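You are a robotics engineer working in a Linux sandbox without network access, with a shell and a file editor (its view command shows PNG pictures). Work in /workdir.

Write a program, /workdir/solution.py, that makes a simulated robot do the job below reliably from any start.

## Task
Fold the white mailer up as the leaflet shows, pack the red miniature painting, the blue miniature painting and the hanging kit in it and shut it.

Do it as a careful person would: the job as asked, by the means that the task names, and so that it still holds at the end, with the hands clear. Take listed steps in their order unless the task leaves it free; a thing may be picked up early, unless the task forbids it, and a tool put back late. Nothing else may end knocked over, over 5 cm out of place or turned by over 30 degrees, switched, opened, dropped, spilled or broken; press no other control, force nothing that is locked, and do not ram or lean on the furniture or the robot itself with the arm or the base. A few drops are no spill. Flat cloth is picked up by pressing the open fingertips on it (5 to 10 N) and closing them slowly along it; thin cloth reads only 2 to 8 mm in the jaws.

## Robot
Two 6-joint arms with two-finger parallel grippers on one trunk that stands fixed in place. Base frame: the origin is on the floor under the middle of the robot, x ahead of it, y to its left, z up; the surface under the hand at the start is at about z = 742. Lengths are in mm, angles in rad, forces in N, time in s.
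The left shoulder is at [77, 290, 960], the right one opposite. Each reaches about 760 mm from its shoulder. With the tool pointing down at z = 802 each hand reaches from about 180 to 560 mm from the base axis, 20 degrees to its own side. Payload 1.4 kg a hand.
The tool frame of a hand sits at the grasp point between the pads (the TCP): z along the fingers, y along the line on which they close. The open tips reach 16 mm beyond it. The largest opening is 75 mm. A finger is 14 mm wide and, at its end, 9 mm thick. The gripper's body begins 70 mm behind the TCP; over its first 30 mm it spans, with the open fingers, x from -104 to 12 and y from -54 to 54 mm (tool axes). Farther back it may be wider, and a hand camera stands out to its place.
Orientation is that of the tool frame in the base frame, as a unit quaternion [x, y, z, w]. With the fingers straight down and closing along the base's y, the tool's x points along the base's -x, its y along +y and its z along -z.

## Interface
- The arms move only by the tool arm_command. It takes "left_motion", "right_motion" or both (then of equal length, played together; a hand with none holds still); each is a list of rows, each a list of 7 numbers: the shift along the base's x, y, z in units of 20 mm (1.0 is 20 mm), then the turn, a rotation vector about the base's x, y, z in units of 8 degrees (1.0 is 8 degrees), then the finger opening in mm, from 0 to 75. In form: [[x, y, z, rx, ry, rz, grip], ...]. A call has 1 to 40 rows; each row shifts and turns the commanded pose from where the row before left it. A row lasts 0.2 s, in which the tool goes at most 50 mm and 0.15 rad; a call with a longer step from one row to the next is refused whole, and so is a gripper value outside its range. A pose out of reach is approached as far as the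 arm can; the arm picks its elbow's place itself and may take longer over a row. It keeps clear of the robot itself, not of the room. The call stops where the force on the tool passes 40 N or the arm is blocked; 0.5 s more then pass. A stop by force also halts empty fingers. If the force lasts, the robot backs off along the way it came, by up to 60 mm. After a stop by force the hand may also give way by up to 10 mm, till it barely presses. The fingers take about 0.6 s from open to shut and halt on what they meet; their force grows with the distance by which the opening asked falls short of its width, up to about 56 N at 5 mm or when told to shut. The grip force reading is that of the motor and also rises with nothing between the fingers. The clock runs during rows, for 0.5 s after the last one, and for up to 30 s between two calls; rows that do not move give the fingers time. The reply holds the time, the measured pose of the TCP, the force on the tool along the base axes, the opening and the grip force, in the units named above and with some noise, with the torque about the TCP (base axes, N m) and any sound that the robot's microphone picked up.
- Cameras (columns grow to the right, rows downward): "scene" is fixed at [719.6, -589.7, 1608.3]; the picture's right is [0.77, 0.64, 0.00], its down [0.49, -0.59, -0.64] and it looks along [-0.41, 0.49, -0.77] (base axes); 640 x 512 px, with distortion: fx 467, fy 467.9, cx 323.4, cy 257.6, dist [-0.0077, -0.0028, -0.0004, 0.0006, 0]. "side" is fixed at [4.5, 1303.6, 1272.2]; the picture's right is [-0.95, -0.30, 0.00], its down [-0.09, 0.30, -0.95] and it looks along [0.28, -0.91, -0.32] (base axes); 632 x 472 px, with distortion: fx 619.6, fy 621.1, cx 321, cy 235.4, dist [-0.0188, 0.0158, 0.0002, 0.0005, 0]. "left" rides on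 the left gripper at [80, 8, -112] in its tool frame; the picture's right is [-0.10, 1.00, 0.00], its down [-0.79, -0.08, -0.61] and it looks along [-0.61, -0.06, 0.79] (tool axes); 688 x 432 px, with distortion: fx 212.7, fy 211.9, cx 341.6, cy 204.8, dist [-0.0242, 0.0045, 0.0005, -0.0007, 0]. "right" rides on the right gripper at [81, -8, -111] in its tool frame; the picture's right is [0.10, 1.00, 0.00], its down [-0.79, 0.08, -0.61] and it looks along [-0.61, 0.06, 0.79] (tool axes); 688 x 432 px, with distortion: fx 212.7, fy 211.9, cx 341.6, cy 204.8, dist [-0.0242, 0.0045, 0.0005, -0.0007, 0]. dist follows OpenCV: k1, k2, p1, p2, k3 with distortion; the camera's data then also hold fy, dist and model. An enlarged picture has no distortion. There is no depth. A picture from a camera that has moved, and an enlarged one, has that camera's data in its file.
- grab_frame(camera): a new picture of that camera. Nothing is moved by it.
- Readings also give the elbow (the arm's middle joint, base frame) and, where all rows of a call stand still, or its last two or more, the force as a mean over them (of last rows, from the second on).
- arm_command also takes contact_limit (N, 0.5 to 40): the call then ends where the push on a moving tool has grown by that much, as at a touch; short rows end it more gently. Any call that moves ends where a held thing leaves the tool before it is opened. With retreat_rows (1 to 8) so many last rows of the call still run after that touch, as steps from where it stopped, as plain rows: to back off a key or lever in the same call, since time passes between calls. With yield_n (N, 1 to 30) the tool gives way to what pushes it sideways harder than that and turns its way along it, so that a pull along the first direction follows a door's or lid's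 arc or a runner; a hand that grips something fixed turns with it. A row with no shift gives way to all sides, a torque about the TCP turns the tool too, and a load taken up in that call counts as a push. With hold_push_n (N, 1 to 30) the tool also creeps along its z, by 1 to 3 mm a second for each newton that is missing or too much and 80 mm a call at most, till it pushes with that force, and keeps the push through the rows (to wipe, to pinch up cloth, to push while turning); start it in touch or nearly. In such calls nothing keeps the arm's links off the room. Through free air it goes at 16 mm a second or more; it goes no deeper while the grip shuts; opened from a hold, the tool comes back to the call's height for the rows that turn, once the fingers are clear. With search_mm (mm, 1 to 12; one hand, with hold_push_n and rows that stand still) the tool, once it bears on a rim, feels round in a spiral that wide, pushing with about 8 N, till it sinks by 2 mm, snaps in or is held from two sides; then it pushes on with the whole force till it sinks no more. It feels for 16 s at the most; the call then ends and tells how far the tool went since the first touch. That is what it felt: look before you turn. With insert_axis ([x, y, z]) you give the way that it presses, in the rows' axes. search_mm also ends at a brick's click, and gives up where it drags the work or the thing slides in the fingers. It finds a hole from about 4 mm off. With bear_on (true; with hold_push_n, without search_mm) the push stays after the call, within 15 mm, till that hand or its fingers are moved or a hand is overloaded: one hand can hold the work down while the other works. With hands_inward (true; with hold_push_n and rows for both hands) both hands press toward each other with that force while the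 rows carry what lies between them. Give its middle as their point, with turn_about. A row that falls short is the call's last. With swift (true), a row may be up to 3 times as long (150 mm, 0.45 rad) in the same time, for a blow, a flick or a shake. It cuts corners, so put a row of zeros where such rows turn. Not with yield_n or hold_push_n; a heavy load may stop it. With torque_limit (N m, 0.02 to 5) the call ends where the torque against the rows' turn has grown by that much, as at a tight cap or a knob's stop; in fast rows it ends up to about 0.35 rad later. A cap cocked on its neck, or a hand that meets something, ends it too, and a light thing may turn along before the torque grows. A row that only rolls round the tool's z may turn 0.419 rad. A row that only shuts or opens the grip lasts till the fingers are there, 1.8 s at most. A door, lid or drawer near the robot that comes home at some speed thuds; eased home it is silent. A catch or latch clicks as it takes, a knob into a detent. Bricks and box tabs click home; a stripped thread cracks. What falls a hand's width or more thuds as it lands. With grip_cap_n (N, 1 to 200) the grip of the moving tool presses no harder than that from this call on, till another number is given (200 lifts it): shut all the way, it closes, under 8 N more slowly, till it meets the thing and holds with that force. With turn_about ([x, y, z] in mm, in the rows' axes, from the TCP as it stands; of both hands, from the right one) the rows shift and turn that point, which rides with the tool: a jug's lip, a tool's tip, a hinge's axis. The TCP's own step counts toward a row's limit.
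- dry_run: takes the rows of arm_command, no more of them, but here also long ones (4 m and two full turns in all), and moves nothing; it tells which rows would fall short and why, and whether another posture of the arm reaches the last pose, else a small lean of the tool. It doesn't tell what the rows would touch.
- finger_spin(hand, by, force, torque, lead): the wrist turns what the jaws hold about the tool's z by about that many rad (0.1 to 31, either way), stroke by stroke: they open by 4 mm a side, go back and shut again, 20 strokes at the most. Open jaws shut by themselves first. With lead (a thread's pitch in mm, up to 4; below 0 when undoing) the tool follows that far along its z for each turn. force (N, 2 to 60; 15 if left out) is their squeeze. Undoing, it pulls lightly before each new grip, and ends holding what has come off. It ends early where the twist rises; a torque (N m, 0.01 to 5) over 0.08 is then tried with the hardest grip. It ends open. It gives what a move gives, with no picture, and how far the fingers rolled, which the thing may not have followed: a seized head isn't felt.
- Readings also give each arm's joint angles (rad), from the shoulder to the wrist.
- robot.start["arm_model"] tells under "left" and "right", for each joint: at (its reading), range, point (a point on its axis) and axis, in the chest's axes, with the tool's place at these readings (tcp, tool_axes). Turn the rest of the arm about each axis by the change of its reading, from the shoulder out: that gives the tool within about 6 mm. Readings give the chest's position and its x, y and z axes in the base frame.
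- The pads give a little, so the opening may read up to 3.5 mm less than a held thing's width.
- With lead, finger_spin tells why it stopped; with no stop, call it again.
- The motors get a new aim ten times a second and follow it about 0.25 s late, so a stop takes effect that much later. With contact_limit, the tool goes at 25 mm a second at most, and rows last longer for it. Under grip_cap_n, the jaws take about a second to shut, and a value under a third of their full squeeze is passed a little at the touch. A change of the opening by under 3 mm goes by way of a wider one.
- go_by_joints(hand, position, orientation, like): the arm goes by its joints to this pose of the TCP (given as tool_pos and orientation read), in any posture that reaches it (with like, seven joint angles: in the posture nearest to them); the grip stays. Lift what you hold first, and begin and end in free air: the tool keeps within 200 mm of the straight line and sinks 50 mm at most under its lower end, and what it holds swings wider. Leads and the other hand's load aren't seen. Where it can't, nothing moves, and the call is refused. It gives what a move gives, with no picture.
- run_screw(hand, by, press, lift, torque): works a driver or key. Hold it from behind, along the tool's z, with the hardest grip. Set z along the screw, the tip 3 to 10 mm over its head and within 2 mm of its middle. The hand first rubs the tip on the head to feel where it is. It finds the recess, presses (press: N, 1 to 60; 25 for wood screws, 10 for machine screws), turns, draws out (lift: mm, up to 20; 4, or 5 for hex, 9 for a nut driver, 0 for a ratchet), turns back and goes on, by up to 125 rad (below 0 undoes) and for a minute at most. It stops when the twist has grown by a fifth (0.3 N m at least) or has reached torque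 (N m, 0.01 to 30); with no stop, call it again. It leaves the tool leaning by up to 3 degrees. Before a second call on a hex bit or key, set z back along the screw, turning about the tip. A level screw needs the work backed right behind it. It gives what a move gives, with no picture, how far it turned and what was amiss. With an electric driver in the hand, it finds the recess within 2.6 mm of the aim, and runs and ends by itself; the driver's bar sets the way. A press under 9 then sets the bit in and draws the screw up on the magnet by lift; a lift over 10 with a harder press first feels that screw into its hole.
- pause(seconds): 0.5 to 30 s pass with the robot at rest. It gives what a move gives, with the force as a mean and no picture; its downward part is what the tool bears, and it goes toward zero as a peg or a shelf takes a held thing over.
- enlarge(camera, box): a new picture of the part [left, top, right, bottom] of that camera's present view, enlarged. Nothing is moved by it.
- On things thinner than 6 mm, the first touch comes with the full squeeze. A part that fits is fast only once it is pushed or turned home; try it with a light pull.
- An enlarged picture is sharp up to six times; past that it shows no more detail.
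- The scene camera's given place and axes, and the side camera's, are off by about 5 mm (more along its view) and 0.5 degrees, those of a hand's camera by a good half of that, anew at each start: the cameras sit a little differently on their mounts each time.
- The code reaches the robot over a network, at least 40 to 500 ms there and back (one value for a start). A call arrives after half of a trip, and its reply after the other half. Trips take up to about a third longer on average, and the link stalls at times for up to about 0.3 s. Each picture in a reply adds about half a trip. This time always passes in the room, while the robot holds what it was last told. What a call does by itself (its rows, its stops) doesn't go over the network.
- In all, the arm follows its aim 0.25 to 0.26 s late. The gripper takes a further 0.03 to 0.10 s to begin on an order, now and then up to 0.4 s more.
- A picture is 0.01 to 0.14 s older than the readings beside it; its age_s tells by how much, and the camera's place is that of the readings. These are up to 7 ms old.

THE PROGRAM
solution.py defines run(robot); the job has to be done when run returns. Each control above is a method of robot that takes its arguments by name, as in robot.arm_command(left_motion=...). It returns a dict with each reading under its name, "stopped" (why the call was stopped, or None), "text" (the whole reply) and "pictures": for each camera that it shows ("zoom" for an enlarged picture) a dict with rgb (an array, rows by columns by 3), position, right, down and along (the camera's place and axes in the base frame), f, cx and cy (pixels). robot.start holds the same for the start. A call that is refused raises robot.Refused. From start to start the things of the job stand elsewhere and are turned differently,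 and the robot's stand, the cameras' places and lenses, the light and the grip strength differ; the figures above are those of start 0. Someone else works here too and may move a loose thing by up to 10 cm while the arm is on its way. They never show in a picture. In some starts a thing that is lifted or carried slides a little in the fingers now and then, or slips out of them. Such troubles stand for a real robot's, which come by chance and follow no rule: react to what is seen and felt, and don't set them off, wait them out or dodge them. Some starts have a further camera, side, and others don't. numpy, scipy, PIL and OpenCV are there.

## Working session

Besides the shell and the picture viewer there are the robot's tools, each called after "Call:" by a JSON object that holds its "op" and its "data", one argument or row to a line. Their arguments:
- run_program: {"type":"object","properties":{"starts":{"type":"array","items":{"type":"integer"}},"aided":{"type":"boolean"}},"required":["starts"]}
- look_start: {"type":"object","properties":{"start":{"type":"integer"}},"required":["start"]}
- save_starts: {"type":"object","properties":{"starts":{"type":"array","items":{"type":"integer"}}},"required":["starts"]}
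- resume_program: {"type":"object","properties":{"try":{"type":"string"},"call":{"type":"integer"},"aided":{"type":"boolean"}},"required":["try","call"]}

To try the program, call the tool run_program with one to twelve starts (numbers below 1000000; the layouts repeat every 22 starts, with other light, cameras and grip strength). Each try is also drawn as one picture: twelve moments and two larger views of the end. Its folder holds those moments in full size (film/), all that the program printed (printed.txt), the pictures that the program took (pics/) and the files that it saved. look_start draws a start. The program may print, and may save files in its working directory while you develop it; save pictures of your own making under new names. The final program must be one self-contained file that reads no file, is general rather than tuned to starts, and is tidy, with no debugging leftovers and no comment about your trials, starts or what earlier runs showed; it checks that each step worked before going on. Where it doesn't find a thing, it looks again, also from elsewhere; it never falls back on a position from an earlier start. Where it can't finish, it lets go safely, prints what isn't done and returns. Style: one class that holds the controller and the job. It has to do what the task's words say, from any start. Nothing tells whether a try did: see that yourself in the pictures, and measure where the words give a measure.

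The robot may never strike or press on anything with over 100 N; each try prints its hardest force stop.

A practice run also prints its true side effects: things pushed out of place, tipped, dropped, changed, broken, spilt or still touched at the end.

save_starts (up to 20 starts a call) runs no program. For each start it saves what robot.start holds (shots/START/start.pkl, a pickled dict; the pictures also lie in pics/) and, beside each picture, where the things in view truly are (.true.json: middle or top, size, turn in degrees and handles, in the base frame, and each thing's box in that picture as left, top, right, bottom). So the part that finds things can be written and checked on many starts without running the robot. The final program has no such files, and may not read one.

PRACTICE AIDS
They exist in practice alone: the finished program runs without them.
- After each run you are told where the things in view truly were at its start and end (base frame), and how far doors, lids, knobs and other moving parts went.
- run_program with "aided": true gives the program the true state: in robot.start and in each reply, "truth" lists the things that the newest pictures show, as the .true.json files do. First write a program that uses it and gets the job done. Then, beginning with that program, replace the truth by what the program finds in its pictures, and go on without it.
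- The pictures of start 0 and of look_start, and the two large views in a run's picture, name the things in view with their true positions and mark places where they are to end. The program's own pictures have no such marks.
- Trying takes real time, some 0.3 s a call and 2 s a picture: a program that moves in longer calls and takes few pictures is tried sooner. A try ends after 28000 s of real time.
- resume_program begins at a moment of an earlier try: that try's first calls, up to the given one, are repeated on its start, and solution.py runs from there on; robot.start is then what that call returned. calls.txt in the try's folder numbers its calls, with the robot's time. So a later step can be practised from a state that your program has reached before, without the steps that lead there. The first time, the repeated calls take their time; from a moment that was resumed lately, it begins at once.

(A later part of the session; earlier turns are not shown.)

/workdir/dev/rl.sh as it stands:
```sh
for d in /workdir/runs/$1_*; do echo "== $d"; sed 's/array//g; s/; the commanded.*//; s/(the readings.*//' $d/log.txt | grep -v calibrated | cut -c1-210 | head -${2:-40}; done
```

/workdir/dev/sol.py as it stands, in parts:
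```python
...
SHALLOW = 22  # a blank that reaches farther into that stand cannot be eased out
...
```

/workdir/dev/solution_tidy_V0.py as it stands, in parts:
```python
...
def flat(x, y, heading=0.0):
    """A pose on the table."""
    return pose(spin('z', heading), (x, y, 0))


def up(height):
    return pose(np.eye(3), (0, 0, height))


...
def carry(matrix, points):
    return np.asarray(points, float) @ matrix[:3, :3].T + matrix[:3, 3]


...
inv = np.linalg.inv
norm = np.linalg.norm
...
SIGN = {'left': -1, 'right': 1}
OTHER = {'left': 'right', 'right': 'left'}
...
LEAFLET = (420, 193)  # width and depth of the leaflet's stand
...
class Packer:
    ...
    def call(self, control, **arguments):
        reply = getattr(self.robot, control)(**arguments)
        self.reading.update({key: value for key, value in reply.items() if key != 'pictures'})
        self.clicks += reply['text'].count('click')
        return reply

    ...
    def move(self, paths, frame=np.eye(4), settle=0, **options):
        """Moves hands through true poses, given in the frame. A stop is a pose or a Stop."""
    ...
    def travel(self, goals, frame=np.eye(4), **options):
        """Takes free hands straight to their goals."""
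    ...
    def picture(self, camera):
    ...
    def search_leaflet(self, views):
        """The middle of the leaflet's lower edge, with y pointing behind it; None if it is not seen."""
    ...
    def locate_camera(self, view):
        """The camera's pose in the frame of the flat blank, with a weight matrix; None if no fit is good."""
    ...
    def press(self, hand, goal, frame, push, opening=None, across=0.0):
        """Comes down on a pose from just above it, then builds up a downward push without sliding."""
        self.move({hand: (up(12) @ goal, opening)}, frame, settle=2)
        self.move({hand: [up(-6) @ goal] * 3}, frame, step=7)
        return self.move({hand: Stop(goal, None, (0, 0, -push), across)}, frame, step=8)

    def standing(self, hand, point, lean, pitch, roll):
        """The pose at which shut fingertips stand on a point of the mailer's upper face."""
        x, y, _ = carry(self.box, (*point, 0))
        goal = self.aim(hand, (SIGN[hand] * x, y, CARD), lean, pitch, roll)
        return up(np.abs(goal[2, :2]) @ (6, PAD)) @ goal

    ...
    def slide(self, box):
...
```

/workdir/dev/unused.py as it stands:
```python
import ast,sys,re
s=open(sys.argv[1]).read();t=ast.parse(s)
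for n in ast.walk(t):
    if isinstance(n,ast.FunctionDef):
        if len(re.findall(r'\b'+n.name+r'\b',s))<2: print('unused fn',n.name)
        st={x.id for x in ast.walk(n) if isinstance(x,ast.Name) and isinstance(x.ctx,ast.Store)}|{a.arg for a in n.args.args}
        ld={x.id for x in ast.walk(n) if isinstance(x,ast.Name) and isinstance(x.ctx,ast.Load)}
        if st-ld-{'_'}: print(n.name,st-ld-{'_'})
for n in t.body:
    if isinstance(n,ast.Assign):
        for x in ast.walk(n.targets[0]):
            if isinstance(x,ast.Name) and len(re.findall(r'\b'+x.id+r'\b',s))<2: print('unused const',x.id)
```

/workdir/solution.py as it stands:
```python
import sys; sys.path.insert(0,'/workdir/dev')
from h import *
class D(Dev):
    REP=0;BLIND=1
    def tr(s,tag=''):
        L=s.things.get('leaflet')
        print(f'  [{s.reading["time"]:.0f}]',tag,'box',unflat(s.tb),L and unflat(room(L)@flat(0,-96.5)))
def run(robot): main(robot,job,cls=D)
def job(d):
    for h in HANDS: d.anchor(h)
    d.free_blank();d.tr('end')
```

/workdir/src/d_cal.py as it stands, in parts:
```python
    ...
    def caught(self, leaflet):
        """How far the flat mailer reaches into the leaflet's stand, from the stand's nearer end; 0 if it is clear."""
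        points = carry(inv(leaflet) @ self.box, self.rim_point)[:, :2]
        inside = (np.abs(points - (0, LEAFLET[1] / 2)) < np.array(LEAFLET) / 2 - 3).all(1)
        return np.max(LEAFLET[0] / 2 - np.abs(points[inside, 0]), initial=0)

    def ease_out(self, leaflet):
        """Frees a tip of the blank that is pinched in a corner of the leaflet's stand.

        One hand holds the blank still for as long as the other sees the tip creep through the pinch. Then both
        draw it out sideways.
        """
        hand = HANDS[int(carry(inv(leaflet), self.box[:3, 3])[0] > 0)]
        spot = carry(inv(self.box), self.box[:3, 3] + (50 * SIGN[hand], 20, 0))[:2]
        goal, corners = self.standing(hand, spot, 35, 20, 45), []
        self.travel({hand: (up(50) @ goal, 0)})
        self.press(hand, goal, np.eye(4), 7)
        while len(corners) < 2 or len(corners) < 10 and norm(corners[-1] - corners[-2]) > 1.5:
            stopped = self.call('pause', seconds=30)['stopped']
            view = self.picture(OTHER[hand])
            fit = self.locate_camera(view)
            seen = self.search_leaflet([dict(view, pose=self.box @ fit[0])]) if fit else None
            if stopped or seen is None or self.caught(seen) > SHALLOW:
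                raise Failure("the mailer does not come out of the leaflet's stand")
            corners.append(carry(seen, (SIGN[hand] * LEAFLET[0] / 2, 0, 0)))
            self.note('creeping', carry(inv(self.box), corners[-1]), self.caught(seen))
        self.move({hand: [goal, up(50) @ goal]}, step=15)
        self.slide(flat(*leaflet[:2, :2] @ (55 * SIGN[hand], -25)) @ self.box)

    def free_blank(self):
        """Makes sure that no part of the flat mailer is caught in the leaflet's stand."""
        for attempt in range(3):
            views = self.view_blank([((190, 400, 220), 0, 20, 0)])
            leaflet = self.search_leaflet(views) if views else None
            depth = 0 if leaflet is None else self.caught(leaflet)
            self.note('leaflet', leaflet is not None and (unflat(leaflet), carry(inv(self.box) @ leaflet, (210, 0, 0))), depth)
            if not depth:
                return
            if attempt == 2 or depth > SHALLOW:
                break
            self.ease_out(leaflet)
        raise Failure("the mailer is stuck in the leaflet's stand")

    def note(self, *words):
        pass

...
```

Call:
{"op": "run_program", "data": {
  "starts": [194,18,62,84],
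  "aided": true
}}

```text
start 194: the program ran to its end; ended at 202 s after 38 calls; force stops 0; side effects: none; picture: runs/120_start194/film.png
truly, at the start (base frame, mm): white mailer middle [414.0, 9.0, 743.0], turned -85.0 degrees; red miniature painting middle [258.0, 377.0, 750.0], turned 145.0 degrees; white mailer inside top [418.0, 10.0, 745.0], turned -85.0 degrees; blue miniature painting middle [290.0, 258.0, 750.0], turned 162.0 degrees; hanging kit middle [423.0, -422.0, 750.0], turned -80.0 degrees; white mailer left front ear middle [313.0, 116.0, 744.0], turned to 0.3 degrees (shut 90.0, open 0.0); white mailer right front ear middle [333.0, -113.0, 744.0], turned to 0.3 degrees (shut 90.0, open 0.0); white mailer left wall top middle [399.0, 179.0, 744.0], turned to -0.0 degrees (shut 90.0, open 0.0); white mailer left outer wall middle [403.0, 139.0, 744.0], turned to 0.1 degrees (shut 90.0, open 0.0); white mailer left inner wall middle [396.0, 218.0, 744.0], turned to 0.1 degrees (shut 90.0, open 0.0); white mailer front wall middle [321.0, 1.0, 744.0], turned to 0.1 degrees (shut 90.0, open 0.0); white mailer right outer wall middle [425.0, -120.0, 744.0], turned to 0.0 degrees (shut 90.0, open 0.0); white mailer right wall top middle [429.0, -160.0, 744.0], turned to 0.1 degrees (shut 90.0, open 0.0); white mailer right inner wall middle [432.0, -199.0, 744.0], turned to 0.2 degrees (shut 90.0, open 0.0); white mailer left back ear middle [495.0, 132.0, 744.0], turned to 0.4 degrees (shut 90.0, open 0.0); white mailer right back ear middle [515.0, -97.0, 744.0], turned to 0.4 degrees (shut 90.0, open 0.0)
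truly, at the end (base frame, mm): white mailer middle [403.0, -18.0, 743.0], turned -84.0 degrees; red miniature painting middle [258.0, 377.0, 750.0], turned 145.0 degrees; white mailer inside top [407.0, -17.0, 745.0], turned -84.0 degrees; blue miniature painting middle [290.0, 258.0, 750.0], turned 162.0 degrees; hanging kit middle [423.0, -422.0, 750.0], turned -80.0 degrees; white mailer left inner wall middle [382.0, 190.0, 744.0], turned to 0.0 degrees (shut 90.0, open 0.0); white mailer left wall top middle [385.0, 151.0, 744.0], turned to -0.0 degrees (shut 90.0, open 0.0); white mailer right wall top middle [420.0, -187.0, 744.0], turned to 0.2 degrees (shut 90.0, open 0.0); white mailer right inner wall middle [424.0, -226.0, 744.0], turned to 0.1 degrees (shut 90.0, open 0.0); white mailer right outer wall middle [416.0, -147.0, 744.0], turned to 0.0 degrees (shut 90.0, open 0.0); white mailer left outer wall middle [390.0, 111.0, 744.0], turned to 0.0 degrees (shut 90.0, open 0.0); white mailer right front ear middle [323.0, -142.0, 744.0], turned to 0.3 degrees (shut 90.0, open 0.0); white mailer left back ear middle [482.0, 106.0, 744.0], turned to 0.3 degrees (shut 90.0, open 0.0); white mailer left front ear middle [300.0, 87.0, 744.0], turned to 0.3 degrees (shut 90.0, open 0.0); white mailer right back ear middle [505.0, -123.0, 744.0], turned to 0.3 degrees (shut 90.0, open 0.0); white mailer front wall middle [310.0, -27.0, 744.0], turned to 0.1 degrees (shut 90.0, open 0.0)
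truly, parts that move: white mailer left front ear turns from 90 (shut) to 0 (open) degrees: 0.3 at the start, 0.3 to 0.3 on the way, 0.3 at the end; white mailer right front ear turns from 90 (shut) to 0 (open) degrees: 0.3 at the start, 0.3 to 0.3 on the way, 0.3 at the end; white mailer left wall top turns from 90 (shut) to 0 (open) degrees: -0 at the start, -0.1 to -0 on the way, -0 at the end; white mailer left outer wall turns from 90 (shut) to 0 (open) degrees: 0.1 at the start, 0 to 0.1 on the way, 0 at the end; white mailer left inner wall turns from 90 (shut) to 0 (open) degrees: 0.1 at the start, 0 to 0.1 on the way, 0 at the end; white mailer front wall turns from 90 (shut) to 0 (open) degrees: 0.1 at the start, 0.1 to 0.1 on the way, 0.1 at the end; white mailer right outer wall turns from 90 (shut) to 0 (open) degrees: 0 at the start, 0 to 0 on the way, 0 at the end; white mailer right wall top turns from 90 (shut) to 0 (open) degrees: 0.1 at the start, 0.1 to 0.2 on the way, 0.2 at the end

start 18: the program ran to its end; ended at 196 s after 40 calls; force stops 0; side effects: none; picture: runs/120_start18/film.png
truly, at the start (base frame, mm): white mailer middle [413.0, 9.0, 744.0], turned -85.0 degrees; red miniature painting middle [258.0, 377.0, 750.0], turned 145.0 degrees; white mailer inside top [417.0, 9.0, 745.0], turned -85.0 degrees; blue miniature painting middle [290.0, 258.0, 750.0], turned 162.0 degrees; hanging kit middle [423.0, -422.0, 750.0], turned -80.0 degrees; white mailer right front ear middle [333.0, -114.0, 744.0], turned to 0.4 degrees (shut 90.0, open 0.0); white mailer left inner wall middle [394.0, 217.0, 744.0], turned to 0.0 degrees (shut 90.0, open 0.0); white mailer left wall top middle [398.0, 178.0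, 744.0], turned to -0.0 degrees (shut 90.0, open 0.0); white mailer front wall middle [321.0, 1.0, 744.0], turned to 0.2 degrees (shut 90.0, open 0.0); white mailer left outer wall middle [402.0, 139.0, 744.0], turned to 0.0 degrees (shut 90.0, open 0.0); white mailer right outer wall middle [425.0, -120.0, 744.0], turned to -0.0 degrees (shut 90.0, open 0.0); white mailer left front ear middle [312.0, 115.0, 744.0], turned to 0.3 degrees (shut 90.0, open 0.0); white mailer right wall top middle [429.0, -160.0, 744.0], turned to 0.0 degrees (shut 90.0, open 0.0); white mailer right inner wall middle [433.0, -199.0, 744.0], turned to 0.1 degrees (shut 90.0, open 0.0); white mailer left back ear middle [494.0, 132.0, 744.0], turned to 0.5 degrees (shut 90.0, open 0.0); white mailer right back ear middle [515.0, -97.0, 744.0], turned to 0.3 degrees (shut 90.0, open 0.0)
truly, at the end (base frame, mm): white mailer middle [399.0, -23.0, 744.0], turned -85.0 degrees; red miniature painting middle [258.0, 377.0, 750.0], turned 145.0 degrees; white mailer inside top [403.0, -23.0, 745.0], turned -85.0 degrees; blue miniature painting middle [290.0, 258.0, 750.0], turned 162.0 degrees; hanging kit middle [423.0, -422.0, 750.0], turned -80.0 degrees; white mailer left inner wall middle [379.0, 185.0, 744.0], turned to 0.0 degrees (shut 90.0, open 0.0); white mailer right wall top middle [414.0, -192.0, 744.0], turned to 0.2 degrees (shut 90.0, open 0.0); white mailer left wall top middle [383.0, 146.0, 744.0], turned to -0.0 degrees (shut 90.0, open 0.0); white mailer right outer wall middle [411.0, -153.0, 744.0], turned to -0.0 degrees (shut 90.0, open 0.0); white mailer right inner wall middle [418.0, -231.0, 744.0], turned to 0.1 degrees (shut 90.0, open 0.0); white mailer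 left outer wall middle [387.0, 106.0, 744.0], turned to 0.0 degrees (shut 90.0, open 0.0); white mailer right front ear middle [318.0, -146.0, 744.0], turned to 0.3 degrees (shut 90.0, open 0.0); white mailer left back ear middle [479.0, 100.0, 744.0], turned to 0.4 degrees (shut 90.0, open 0.0); white mailer right back ear middle [500.0, -129.0, 744.0], turned to 0.3 degrees (shut 90.0, open 0.0); white mailer left front ear middle [297.0, 83.0, 744.0], turned to 0.2 degrees (shut 90.0, open 0.0); white mailer front wall middle [306.0, -32.0, 744.0], turned to 0.1 degrees (shut 90.0, open 0.0)
truly, parts that move: white mailer right front ear turns from 90 (shut) to 0 (open) degrees: 0.4 at the start, 0.3 to 0.4 on the way, 0.3 at the end; white mailer left inner wall turns from 90 (shut) to 0 (open) degrees: 0 at the start, 0 to 0 on the way, 0 at the end; white mailer left wall top turns from 90 (shut) to 0 (open) degrees: -0 at the start, -0 to -0 on the way, -0 at the end; white mailer front wall turns from 90 (shut) to 0 (open) degrees: 0.2 at the start, 0.1 to 0.2 on the way, 0.1 at the end; white mailer left outer wall turns from 90 (shut) to 0 (open) degrees: 0 at the start, 0 to 0.1 on the way, 0 at the end; white mailer right outer wall turns from 90 (shut) to 0 (open) degrees: -0 at the start, -0 to 0.1 on the way, -0 at the end; white mailer left front ear turns from 90 (shut) to 0 (open) degrees: 0.3 at the start, 0.2 to 0.3 on the way, 0.2 at the end; white mailer right wall top turns from 90 (shut) to 0 (open) degrees: 0 at the start, 0 to 0.2 on the way, 0.2 at the end

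start 62: the program ran to its end; ended at 194 s after 40 calls; force stops 0; side effects: none; picture: runs/120_start62/film.png
truly, at the start (base frame, mm): white mailer middle [412.0, 7.0, 743.0], turned -85.0 degrees; red miniature painting middle [258.0, 377.0, 750.0], turned 145.0 degrees; white mailer inside top [416.0, 8.0, 745.0], turned -85.0 degrees; blue miniature painting middle [290.0, 258.0, 750.0], turned 162.0 degrees; hanging kit middle [423.0, -422.0, 750.0], turned -80.0 degrees; white mailer right front ear middle [331.0, -115.0, 744.0], turned to 0.3 degrees (shut 90.0, open 0.0); white mailer left inner wall middle [395.0, 216.0, 743.0], turned to 0.0 degrees (shut 90.0, open 0.0); white mailer front wall middle [320.0, -1.0, 744.0], turned to 0.1 degrees (shut 90.0, open 0.0); white mailer left wall top middle [398.0, 176.0, 743.0], turned to -0.0 degrees (shut 90.0, open 0.0); white mailer left outer wall middle [402.0, 137.0, 743.0], turned to 0.0 degrees (shut 90.0, open 0.0); white mailer left front ear middle [311.0, 114.0, 744.0], turned to 0.5 degrees (shut 90.0, open 0.0); white mailer right outer wall middle [423.0, -122.0, 743.0], turned to 0.0 degrees (shut 90.0, open 0.0); white mailer right wall top middle [427.0, -162.0, 744.0], turned to 0.0 degrees (shut 90.0, open 0.0); white mailer right inner wall middle [430.0, -201.0, 744.0], turned to 0.1 degrees (shut 90.0, open 0.0); white mailer left back ear middle [494.0, 130.0, 744.0], turned to 0.4 degrees (shut 90.0, open 0.0); white mailer right back ear middle [513.0, -100.0, 744.0], turned to 0.4 degrees (shut 90.0, open 0.0)
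truly, at the end (base frame, mm): white mailer middle [403.0, -25.0, 744.0], turned -88.0 degrees; red miniature painting middle [258.0, 377.0, 750.0], turned 145.0 degrees; white mailer inside top [407.0, -25.0, 745.0], turned -88.0 degrees; blue miniature painting middle [290.0, 258.0, 750.0], turned 162.0 degrees; hanging kit middle [423.0, -422.0, 750.0], turned -80.0 degrees; white mailer left inner wall middle [395.0, 184.0, 744.0], turned to 0.0 degrees (shut 90.0, open 0.0); white mailer left wall top middle [397.0, 145.0, 744.0], turned to -0.0 degrees (shut 90.0, open 0.0); white mailer right wall top middle [410.0, -195.0, 744.0], turned to 0.2 degrees (shut 90.0, open 0.0); white mailer right outer wall middle [409.0, -155.0, 744.0], turned to -0.0 degrees (shut 90.0, open 0.0); white mailer right inner wall middle [412.0, -234.0, 744.0], turned to 0.1 degrees (shut 90.0, open 0.0); white mailer left outer wall middle [398.0, 105.0, 744.0], turned to 0.0 degrees (shut 90.0, open 0.0); white mailer right front ear middle [316.0, -144.0, 744.0], turned to 0.3 degrees (shut 90.0, open 0.0); white mailer right back ear middle [499.0, -137.0, 744.0], turned to 0.3 degrees (shut 90.0, open 0.0); white mailer left front ear middle [307.0, 86.0, 744.0], turned to 0.4 degrees (shut 90.0, open 0.0); white mailer left back ear middle [491.0, 93.0, 744.0], turned to 0.4 degrees (shut 90.0, open 0.0); white mailer front wall middle [311.0, -29.0, 744.0], turned to 0.2 degrees (shut 90.0, open 0.0)
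truly, parts that move: white mailer right front ear turns from 90 (shut) to 0 (open) degrees: 0.3 at the start, 0.3 to 0.3 on the way, 0.3 at the end; white mailer left inner wall turns from 90 (shut) to 0 (open) degrees: 0 at the start, 0 to 0 on the way, 0 at the end; white mailer front wall turns from 90 (shut) to 0 (open) degrees: 0.1 at the start, 0.1 to 0.2 on the way, 0.2 at the end; white mailer left wall top turns from 90 (shut) to 0 (open) degrees: -0 at the start, -0 to -0 on the way, -0 at the end; white mailer left outer wall turns from 90 (shut) to 0 (open) degrees: 0 at the start, 0 to 0 on the way, 0 at the end; white mailer left front ear turns from 90 (shut) to 0 (open) degrees: 0.5 at the start, 0.4 to 0.5 on the way, 0.4 at the end; white mailer right outer wall turns from 90 (shut) to 0 (open) degrees: 0 at the start, 0 to 0.1 on the way, -0 at the end; white mailer right wall top turns from 90 (shut) to 0 (open) degrees: 0 at the start, 0 to 0.2 on the way, 0.2 at the end

start 84: the program ran to its end; ended at 193 s after 40 calls; force stops 0; side effects: none; picture: runs/120_start84/film.png
truly, at the start (base frame, mm): white mailer middle [413.0, 8.0, 744.0], turned -85.0 degrees; red miniature painting middle [258.0, 377.0, 750.0], turned 145.0 degrees; white mailer inside top [417.0, 9.0, 745.0], turned -85.0 degrees; blue miniature painting middle [290.0, 258.0, 750.0], turned 162.0 degrees; hanging kit middle [423.0, -422.0, 750.0], turned -80.0 degrees; white mailer right front ear middle [333.0, -115.0, 744.0], turned to 0.3 degrees (shut 90.0, open 0.0); white mailer front wall middle [321.0, 0.0, 744.0], turned to 0.2 degrees (shut 90.0, open 0.0); white mailer right outer wall middle [425.0, -121.0, 744.0], turned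 to 0.0 degrees (shut 90.0, open 0.0); white mailer right wall top middle [429.0, -161.0, 744.0], turned to 0.0 degrees (shut 90.0, open 0.0); white mailer right inner wall middle [432.0, -200.0, 744.0], turned to 0.1 degrees (shut 90.0, open 0.0); white mailer left front ear middle [311.0, 114.0, 744.0], turned to 0.4 degrees (shut 90.0, open 0.0); white mailer left wall top middle [397.0, 177.0, 744.0], turned to -0.0 degrees (shut 90.0, open 0.0); white mailer left outer wall middle [401.0, 138.0, 744.0], turned to 0.0 degrees (shut 90.0, open 0.0); white mailer right back ear middle [515.0, -98.0, 744.0], turned to 0.5 degrees (shut 90.0, open 0.0); white mailer left inner wall middle [394.0, 216.0, 744.0], turned to 0.0 degrees (shut 90.0, open 0.0); white mailer back wall middle [506.0, 17.0, 743.0], turned to 0.0 degrees (shut 90.0, open 0.0)
truly, at the end (base frame, mm): white mailer middle [405.0, -21.0, 744.0], turned -86.0 degrees; red miniature painting middle [258.0, 377.0, 750.0], turned 145.0 degrees; white mailer inside top [409.0, -21.0, 745.0], turned -86.0 degrees; blue miniature painting middle [290.0, 258.0, 750.0], turned 162.0 degrees; hanging kit middle [423.0, -422.0, 750.0], turned -80.0 degrees; white mailer left inner wall middle [389.0, 187.0, 744.0], turned to 0.0 degrees (shut 90.0, open 0.0); white mailer left wall top middle [392.0, 148.0, 744.0], turned to -0.0 degrees (shut 90.0, open 0.0); white mailer right wall top middle [417.0, -191.0, 744.0], turned to 0.1 degrees (shut 90.0, open 0.0); white mailer right outer wall middle [414.0, -151.0, 744.0], turned to 0.0 degrees (shut 90.0, open 0.0); white mailer right inner wall middle [420.0, -230.0, 744.0], turned to 0.1 degrees (shut 90.0, open 0.0); white mailer left outer wall middle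 [395.0, 109.0, 744.0], turned to 0.0 degrees (shut 90.0, open 0.0); white mailer right front ear middle [322.0, -143.0, 744.0], turned to 0.3 degrees (shut 90.0, open 0.0); white mailer left back ear middle [487.0, 101.0, 744.0], turned to 0.4 degrees (shut 90.0, open 0.0); white mailer left front ear middle [305.0, 87.0, 744.0], turned to 0.3 degrees (shut 90.0, open 0.0); white mailer right back ear middle [504.0, -129.0, 744.0], turned to 0.4 degrees (shut 90.0, open 0.0); white mailer front wall middle [312.0, -28.0, 744.0], turned to 0.1 degrees (shut 90.0, open 0.0)
truly, parts that move: white mailer right front ear turns from 90 (shut) to 0 (open) degrees: 0.3 at the start, 0.3 to 0.3 on the way, 0.3 at the end; white mailer front wall turns from 90 (shut) to 0 (open) degrees: 0.2 at the start, 0.1 to 0.2 on the way, 0.1 at the end; white mailer right outer wall turns from 90 (shut) to 0 (open) degrees: 0 at the start, 0 to 0.1 on the way, 0 at the end; white mailer right wall top turns from 90 (shut) to 0 (open) degrees: 0 at the start, 0 to 0.1 on the way, 0.1 at the end; white mailer right inner wall turns from 90 (shut) to 0 (open) degrees: 0.1 at the start, 0.1 to 0.1 on the way, 0.1 at the end; white mailer left front ear turns from 90 (shut) to 0 (open) degrees: 0.4 at the start, 0.3 to 0.4 on the way, 0.3 at the end; white mailer left wall top turns from 90 (shut) to 0 (open) degrees: -0 at the start, -0 to -0 on the way, -0 at the end; white mailer left outer wall turns from 90 (shut) to 0 (open) degrees: 0 at the start, 0 to 0.1 on the way, 0 at the end
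```

```bash
cd /workdir; bash dev/rl.sh 120
```

```text
== /workdir/runs/120_start18
   leaflet (([-375.9,  617. ,   -5.2]), ([-134.7,  202.3,    0. ])) 12.13
   creeping [-137.8  189.4    0. ] 12.24
   creeping [-139.8  182.     0. ] 12.31
   creeping [-140.9  176.6    0. ] 12.78
   creeping [-143.  173.    0.] 11.7
   creeping [-142.7  173.     0. ] 11.97
  [188] shoved box [ 23. 399.   5.] None
   leaflet (([-380.3,  602.8,   -8.8]), ([-174.2,  195. ,    0. ])) 0.0
  [195] end box [ 23. 399.   5.] None
== /workdir/runs/120_start194
   leaflet (([-377.3,  613.8,   -4.4]), ([-134.5,  203. ,    0. ])) 10.41
   creeping [-137.8  189.3    0. ] 12.19
   creeping [-139.5  182.3    0. ] 12.3
   creeping [-140.1  177.2    0. ] 13.16
   creeping [-142.4  173.6    0. ] 11.78
   creeping [-142.2  173.5    0. ] 12.05
  [193] shoved box [ 18. 403.   6.] None
   leaflet (([-384.6,  603.2,   -8.4]), ([-170.2,  196.5,    0. ])) 0.0
  [201] end box [ 18. 403.   6.] None
== /workdir/runs/120_start62
   leaflet (([-372. ,  612.1,   -4.7]), ([-134.9,  204.2,    0. ])) 9.73
   creeping [-138.6  191.1    0. ] 10.92
   creeping [-140.4  184.1    0. ] 10.93
   creeping [-142.   178.5    0. ] 10.82
   creeping [-144.5  174.6    0. ] 9.56
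   creeping [-144.4  174.6    0. ] 9.63
  [187] shoved box [ 25. 403.   2.] None
   leaflet (([-376.7,  600.3,   -8.7]), ([-185.4,  181.8,    0. ])) 0.0
  [194] end box [ 25. 403.   2.] None
== /workdir/runs/120_start84
   leaflet (([-374.9,  613.6,   -4.9]), ([-135. ,  202.9,    0. ])) 11.72
   creeping [-138.4  189.7    0. ] 11.59
   creeping [-140.4  183.     0. ] 11.42
   creeping [-142.2  176.7    0. ] 11.4
   creeping [-143.4  174.     0. ] 10.81
   creeping [-142.9  174.2    0. ] 11.28
  [186] shoved box [ 21. 405.   4.] None
   leaflet (([-382.4,  604.4,   -8.6]), ([-177.6,  189.6,    0. ])) 0.0
  [193] end box [ 21. 405.   4.] None
```

```bash
cd /workdir; python3 - <<'E'
p='src/d_cal.py';s=open(p).read()
a=s[s.index("        goal, corners = self.standing(hand, spot"):s.index("    def free_blank(self):")]
b='''        goal, last, through = self.standing(hand, spot, 35, 20, 45), None, False
        self.travel({hand: (up(50) @ goal, 0)})
        self.press(hand, goal, np.eye(4), 7)
        for _ in range(10):
            stopped = self.call('pause', seconds=30)['stopped']
            view = self.picture(OTHER[hand])
            fit = self.locate_camera(view)
            seen = self.search_leaflet([dict(view, pose=self.box @ fit[0]) if fit else view])
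            if stopped or seen is None or self.caught(seen) > SHALLOW:
                break
            corner = carry(seen, (SIGN[hand] * LEAFLET[0] / 2, 0, 0))
            last, through = corner, last is not None and norm(corner - last) < 1.5
            self.note('creeping', carry(inv(self.box), corner), self.caught(seen))
            if through:
                break
        self.move({hand: [goal, up(50) @ goal]}, step=15)
        if through:
            self.slide(flat(*leaflet[:2, :2] @ (55 * SIGN[hand], -25)) @ self.box)

'''
s=s.replace(a,b).replace("        for attempt in range(3):\n            views = self.view_blank","        for attempt in range(4):\n            views = self.view_blank").replace("if attempt == 2 or depth","if attempt == 3 or depth")
open(p,'w').write(s)
E
(cd dev; python3 mk.py); python3 dev/final.py; python3 dev/unused.py solution.py; grep -n "def caught" -A52 solution.py; diff <(cat dev/solution_tidy_V0.py) solution.py | grep -c '^[<>]'; cp solution.py dev/solution_tidy_V3.py
```

```text
1743 lines; long: 0
unused fn run
unused fn __init__
858:    def caught(self, leaflet):
859-        """How far the flat mailer reaches into the leaflet's stand, from the stand's nearer end; 0 if it is clear."""
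860-        points = carry(inv(leaflet) @ self.box, self.rim_point)[:, :2]
861-        inside = (np.abs(points - (0, LEAFLET[1] / 2)) < np.array(LEAFLET) / 2 - 3).all(1)
862-        return np.max(LEAFLET[0] / 2 - np.abs(points[inside, 0]), initial=0)
863-
864-    def ease_out(self, leaflet):
865-        """Frees a tip of the blank that is pinched in a corner of the leaflet's stand.
866-
867-        One hand holds the blank still for as long as the other sees the tip creep through the pinch. Then both
868-        draw it out sideways.
869-        """
870-        hand = HANDS[int(carry(inv(leaflet), self.box[:3, 3])[0] > 0)]
871-        spot = carry(inv(self.box), self.box[:3, 3] + (50 * SIGN[hand], 20, 0))[:2]
872-        goal, last, through = self.standing(hand, spot, 35, 20, 45), None, False
873-        self.travel({hand: (up(50) @ goal, 0)})
874-        self.press(hand, goal, np.eye(4), 7)
875-        for _ in range(10):
876-            stopped = self.call('pause', seconds=30)['stopped']
877-            view = self.picture(OTHER[hand])
878-            fit = self.locate_camera(view)
879-            seen = self.search_leaflet([dict(view, pose=self.box @ fit[0]) if fit else view])
880-            if stopped or seen is None or self.caught(seen) > SHALLOW:
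881-                break
882-            corner = carry(seen, (SIGN[hand] * LEAFLET[0] / 2, 0, 0))
883-            last, through = corner, last is not None and norm(corner - last) < 1.5
884-            if through:
885-                break
886-        self.move({hand: [goal, up(50) @ goal]}, step=15)
887-        if through:
888-            self.slide(flat(*leaflet[:2, :2] @ (55 * SIGN[hand], -25)) @ self.box)
889-
890-    def free_blank(self):
891-        """Makes sure that no part of the flat mailer is caught in the leaflet's stand."""
892-        for attempt in range(4):
893-            views = self.view_blank([((190, 400, 220), 0, 20, 0)])
894-            leaflet = self.search_leaflet(views) if views else None
895-            depth = 0 if leaflet is None else self.caught(leaflet)
896-            if not depth:
897-                return
898-            if attempt == 3 or depth > SHALLOW:
899-                break
900-            self.ease_out(leaflet)
901-        raise Failure("the mailer is stuck in the leaflet's stand")
902-
903-    # ------------------------------------------------------------ folding
904-
905-    @staticmethod
906-    def sided(hand, x, y, heading=0.0):
907-        """A frame on the table, written for the right hand and mirrored for the left."""
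908-        return flat(SIGN[hand] * x, y, SIGN[hand] * heading)
909-
910-    def press(self, hand, goal, frame, push, opening=None, across=0.0):
60
```

```bash
cd /workdir; wc -l solution.py; cmp solution.py dev/solution_tidy_V3.py && echo same; python3 -c "import ast;ast.parse(open('solution.py').read());print('ok')"
```

```text
1743 solution.py
same
ok
```

Call:
{"op": "run_program", "data": {
  "starts": [221,222,223,224,225,226,227,228,229,230,231,238]
}}

```text
start 221: the program ran to its end; ended at 1226 s after 610 calls; force stops 0; side effects: none; picture: runs/121_start221/film.png
truly, at the start (base frame, mm): white mailer middle [373.0, 16.0, 743.0], turned -101.0 degrees; red miniature painting middle [353.0, 446.0, 750.0], turned 94.0 degrees; white mailer inside top [377.0, 15.0, 745.0], turned -101.0 degrees; blue miniature painting middle [550.0, 308.0, 750.0], turned -60.0 degrees; hanging kit middle [497.0, -234.0, 750.0], turned -132.0 degrees; white mailer left front ear middle [304.0, 146.0, 743.0], turned to -0.0 degrees (shut 90.0, open 0.0); white mailer left outer wall middle [397.0, 144.0, 743.0], turned to -0.0 degrees (shut 90.0, open 0.0); white mailer left wall top middle [404.0, 183.0, 743.0], turned to 0.0 degrees (shut 90.0, open 0.0); white mailer left inner wall middle [411.0, 221.0, 743.0], turned to 0.0 degrees (shut 90.0, open 0.0); white mailer front wall middle [282.0, 33.0, 743.0], turned to 0.0 degrees (shut 90.0, open 0.0); white mailer right inner wall middle [334.0, -190.0, 743.0], turned to 0.0 degrees (shut 90.0, open 0.0); white mailer right wall top middle [342.0, -151.0, 743.0], turned to 0.0 degrees (shut 90.0, open 0.0); white mailer left back ear middle [484.0, 112.0, 743.0], turned to 0.0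 degrees (shut 90.0, open 0.0); white mailer back wall middle [464.0, -1.0, 743.0], turned to -0.0 degrees (shut 90.0, open 0.0); white mailer right outer wall middle [349.0, -112.0, 743.0], turned to -0.0 degrees (shut 90.0, open 0.0); white mailer right front ear middle [262.0, -81.0, 743.0], turned to -0.0 degrees (shut 90.0, open 0.0)
truly, at the end (base frame, mm): white mailer middle [343.0, 5.0, 743.0], turned -91.0 degrees; red miniature painting middle [350.0, 16.0, 753.0], turned -90.0 degrees; white mailer inside top [347.0, 5.0, 745.0], turned -91.0 degrees; blue miniature painting middle [351.0, 10.0, 769.0], turned -89.0 degrees; hanging kit middle [352.0, 6.0, 785.0], turned -91.0 degrees; white mailer left wall top middle [343.0, 95.0, 816.0], turned to 90.5 degrees (shut 90.0, open 0.0); white mailer right wall top middle [342.0, -85.0, 816.0], turned to 90.9 degrees (shut 90.0, open 0.0); white mailer left outer wall middle [344.0, 99.0, 780.0], turned to 89.6 degrees (shut 90.0, open 0.0); white mailer left back ear middle [376.0, 95.0, 780.0], turned to 89.5 degrees (shut 90.0, open 0.0); white mailer left inner wall middle [343.0, 91.0, 781.0], turned to 89.0 degrees (shut 90.0, open 0.0); white mailer left lid wing middle [350.0, 82.0, 788.0], turned to 100.5 degrees (shut 90.0, open 0.0); white mailer left front ear middle [310.0, 95.0, 780.0], turned to 89.5 degrees (shut 90.0, open 0.0); white mailer right outer wall middle [342.0, -89.0, 780.0], turned to 89.6 degrees (shut 90.0, open 0.0); white mailer right back ear middle [375.0, -85.0, 780.0], turned to 89.5 degrees (shut 90.0, open 0.0); white mailer right inner wall middle [342.0, -81.0, 780.0], turned to 88.6 degrees (shut 90.0, open 0.0); white mailer right front ear middle [308.0, -85.0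, 780.0], turned to 89.5 degrees (shut 90.0, open 0.0)
truly, parts that move: white mailer left front ear turns from 90 (shut) to 0 (open) degrees: -0 at the start, -69.3 to 172 on the way, 89.5 at the end; white mailer left outer wall turns from 90 (shut) to 0 (open) degrees: -0 at the start, -0 to 90.5 on the way, 89.6 at the end; white mailer left wall top turns from 90 (shut) to 0 (open) degrees: 0 at the start, -0.1 to 99.8 on the way, 90.5 at the end; white mailer left inner wall turns from 90 (shut) to 0 (open) degrees: 0 at the start, -0.1 to 106.6 on the way, 89 at the end; white mailer front wall turns from 90 (shut) to 0 (open) degrees: 0 at the start, 0 to 159.9 on the way, 86.2 at the end; white mailer right inner wall turns from 90 (shut) to 0 (open) degrees: 0 at the start, -0.1 to 109.6 on the way, 88.6 at the end; white mailer right wall top turns from 90 (shut) to 0 (open) degrees: 0 at the start, -0.1 to 99.2 on the way, 90.9 at the end; white mailer left back ear turns from 90 (shut) to 0 (open) degrees: 0 at the start, -50.4 to 167.5 on the way, 89.5 at the end
The mailer is folded, packed and shut.

start 222: the program ran to its end; ended at 1070 s after 464 calls; force stops 0; side effects: none; picture: runs/121_start222/film.png
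truly, at the start (base frame, mm): white mailer middle [421.0, -37.0, 743.0], turned -51.0 degrees; red miniature painting middle [351.0, 448.0, 750.0], turned 153.0 degrees; white mailer inside top [424.0, -35.0, 745.0], turned -51.0 degrees; blue miniature painting middle [391.0, 265.0, 750.0], turned -55.0 degrees; hanging kit middle [412.0, -292.0, 750.0], turned -116.0 degrees; white mailer left inner wall middle [290.0, 126.0, 743.0], turned to 0.0 degrees (shut 90.0, open 0.0); white mailer left wall top middle [315.0, 96.0, 743.0], turned to 0.0 degrees (shut 90.0, open 0.0); white mailer left back ear middle [421.0, 110.0, 743.0], turned to 0.0 degrees (shut 90.0, open 0.0); white mailer left outer wall middle [340.0, 65.0, 743.0], turned to -0.0 degrees (shut 90.0, open 0.0); white mailer left front ear middle [277.0, -4.0, 743.0], turned to -0.0 degrees (shut 90.0, open 0.0); white mailer front wall middle [349.0, -95.0, 743.0], turned to 0.0 degrees (shut 90.0, open 0.0); white mailer left lid wing middle [496.0, 163.0, 743.0], turned to 0.0 degrees (shut 90.0, open 0.0); white mailer right front ear middle [421.0, -184.0, 743.0], turned to -0.0 degrees (shut 90.0, open 0.0); white mailer back wall middle [494.0, 21.0, 743.0], turned to -0.0 degrees (shut 90.0, open 0.0); white mailer lid middle [565.0, 78.0, 743.0], turned to -0.0 degrees (shut 90.0, open 0.0); white mailer right outer wall middle [502.0, -139.0, 743.0], turned to -0.0 degrees (shut 90.0, open 0.0)
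truly, at the end (base frame, mm): white mailer middle [344.0, 17.0, 743.0], turned -89.0 degrees; red miniature painting middle [356.0, 23.0, 753.0], turned 93.0 degrees; white mailer inside top [348.0, 17.0, 745.0], turned -89.0 degrees; blue miniature painting middle [358.0, 28.0, 769.0], turned -89.0 degrees; hanging kit middle [356.0, 13.0, 785.0], turned 91.0 degrees; white mailer left wall top middle [343.0, 107.0, 816.0], turned to 92.8 degrees (shut 90.0, open 0.0); white mailer right wall top middle [346.0, -74.0, 817.0], turned to 87.0 degrees (shut 90.0, open 0.0); white mailer left outer wall middle [343.0, 110.0, 780.0], turned to 89.6 degrees (shut 90.0, open 0.0); white mailer left back ear middle [375.0, 107.0, 779.0], turned to 89.5 degrees (shut 90.0, open 0.0); white mailer left lid wing middle [348.0, 93.0, 790.0], turned to 100.8 degrees (shut 90.0, open 0.0); white mailer left inner wall middle [343.0, 103.0, 780.0], turned to 86.6 degrees (shut 90.0, open 0.0); white mailer left front ear middle [310.0, 106.0, 780.0], turned to 89.5 degrees (shut 90.0, open 0.0); white mailer right outer wall middle [346.0, -77.0, 780.0], turned to 89.6 degrees (shut 90.0, open 0.0); white mailer right back ear middle [378.0, -73.0, 779.0], turned to 89.5 degrees (shut 90.0, open 0.0); white mailer right inner wall middle [346.0, -70.0, 781.0], turned to 92.5 degrees (shut 90.0, open 0.0); white mailer right lid wing middle [350.0, -60.0, 790.0], turned to 101.7 degrees (shut 90.0, open 0.0)
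truly, parts that move: white mailer left inner wall turns from 90 (shut) to 0 (open) degrees: 0 at the start, 0 to 106.1 on the way, 86.6 at the end; white mailer left wall top turns from 90 (shut) to 0 (open) degrees: 0 at the start, 0 to 99.5 on the way, 92.8 at the end; white mailer left back ear turns from 90 (shut) to 0 (open) degrees: 0 at the start, -45.1 to 169.3 on the way, 89.5 at the end; white mailer left outer wall turns from 90 (shut) to 0 (open) degrees: -0 at the start, -0 to 90.4 on the way, 89.6 at the end; white mailer left front ear turns from 90 (shut) to 0 (open) degrees: -0 at the start, -34.6 to 172 on the way, 89.5 at the end; white mailer front wall turns from 90 (shut) to 0 (open) degrees: 0 at the start, 0 to 150.1 on the way, 87.3 at the end; white mailer left lid wing turns from 90 (shut) to 0 (open) degrees: 0 at the start, 0 to 172 on the way, 100.8 at the end; white mailer right front ear turns from 90 (shut) to 0 (open) degrees: -0 at the start, -34.6 to 172 on the way, 89.5 at the end
The mailer is folded, packed and shut.

start 223: the program ran to its end; ended at 1131 s after 487 calls; force stops 0; side effects: none; picture: runs/121_start223/film.png
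truly, at the start (base frame, mm): white mailer middle [451.0, -122.0, 743.0], turned 8.0 degrees; red miniature painting middle [491.0, 376.0, 750.0], turned 78.0 degrees; white mailer inside top [450.0, -118.0, 745.0], turned 8.0 degrees; blue miniature painting middle [365.0, 279.0, 750.0], turned 0.0 degrees; hanging kit middle [276.0, -240.0, 750.0], turned 81.0 degrees; white mailer tuck flap middle [415.0, 148.0, 743.0], turned to -0.0 degrees (shut 90.0, open 0.0); white mailer left lid wing middle [319.0, 46.0, 743.0], turned to 0.0 degrees (shut 90.0, open 0.0); white mailer lid middle [427.0, 61.0, 743.0], turned to -0.0 degrees (shut 90.0, open 0.0); white mailer left wall top middle [283.0, -144.0, 743.0], turned to 0.0 degrees (shut 90.0, open 0.0); white mailer left inner wall middle [244.0, -149.0, 743.0], turned to 0.0 degrees (shut 90.0, open 0.0); white mailer left outer wall middle [322.0, -139.0, 743.0], turned to -0.0 degrees (shut 90.0, open 0.0); white mailer left back ear middle [325.0, -46.0, 743.0], turned to 0.0 degrees (shut 90.0, open 0.0); white mailer left front ear middle [349.0, -228.0, 743.0], turned to -0.0 degrees (shut 90.0, open 0.0); white mailer right lid wing middle [535.0, 75.0, 743.0], turned to 0.0 degrees (shut 90.0, open 0.0); white mailer back wall middle [439.0, -29.0, 743.0], turned to -0.0 degrees (shut 90.0, open 0.0); white mailer front wall middle [463.0, -213.0, 743.0], turned to 0.0 degrees (shut 90.0, open 0.0)
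truly, at the end (base frame, mm): white mailer middle [346.0, 24.0, 743.0], turned -86.0 degrees; red miniature painting middle [355.0, 21.0, 753.0], turned -84.0 degrees; white mailer inside top [350.0, 24.0, 745.0], turned -86.0 degrees; blue miniature painting middle [355.0, 26.0, 769.0], turned -85.0 degrees; hanging kit middle [356.0, 14.0, 785.0], turned 94.0 degrees; white mailer left wall top middle [340.0, 114.0, 816.0], turned to 92.7 degrees (shut 90.0, open 0.0); white mailer right wall top middle [352.0, -66.0, 816.0], turned to 93.3 degrees (shut 90.0, open 0.0); white mailer left outer wall middle [340.0, 117.0, 780.0], turned to 89.6 degrees (shut 90.0, open 0.0); white mailer left back ear middle [373.0, 116.0, 780.0], turned to 89.5 degrees (shut 90.0, open 0.0); white mailer left inner wall middle [340.0, 110.0, 780.0], turned to 86.7 degrees (shut 90.0, open 0.0); white mailer right outer wall middle [352.0, -70.0, 780.0], turned to 89.6 degrees (shut 90.0, open 0.0); white mailer left front ear middle [307.0, 111.0, 780.0], turned to 89.5 degrees (shut 90.0, open 0.0); white mailer left lid wing middle [348.0, 100.0, 788.0], turned to 102.7 degrees (shut 90.0, open 0.0); white mailer right back ear middle [385.0, -64.0, 780.0], turned to 89.5 degrees (shut 90.0, open 0.0); white mailer right inner wall middle [352.0, -62.0, 780.0], turned to 86.1 degrees (shut 90.0, open 0.0); white mailer right front ear middle [319.0, -68.0, 780.0], turned to 89.5 degrees (shut 90.0, open 0.0)
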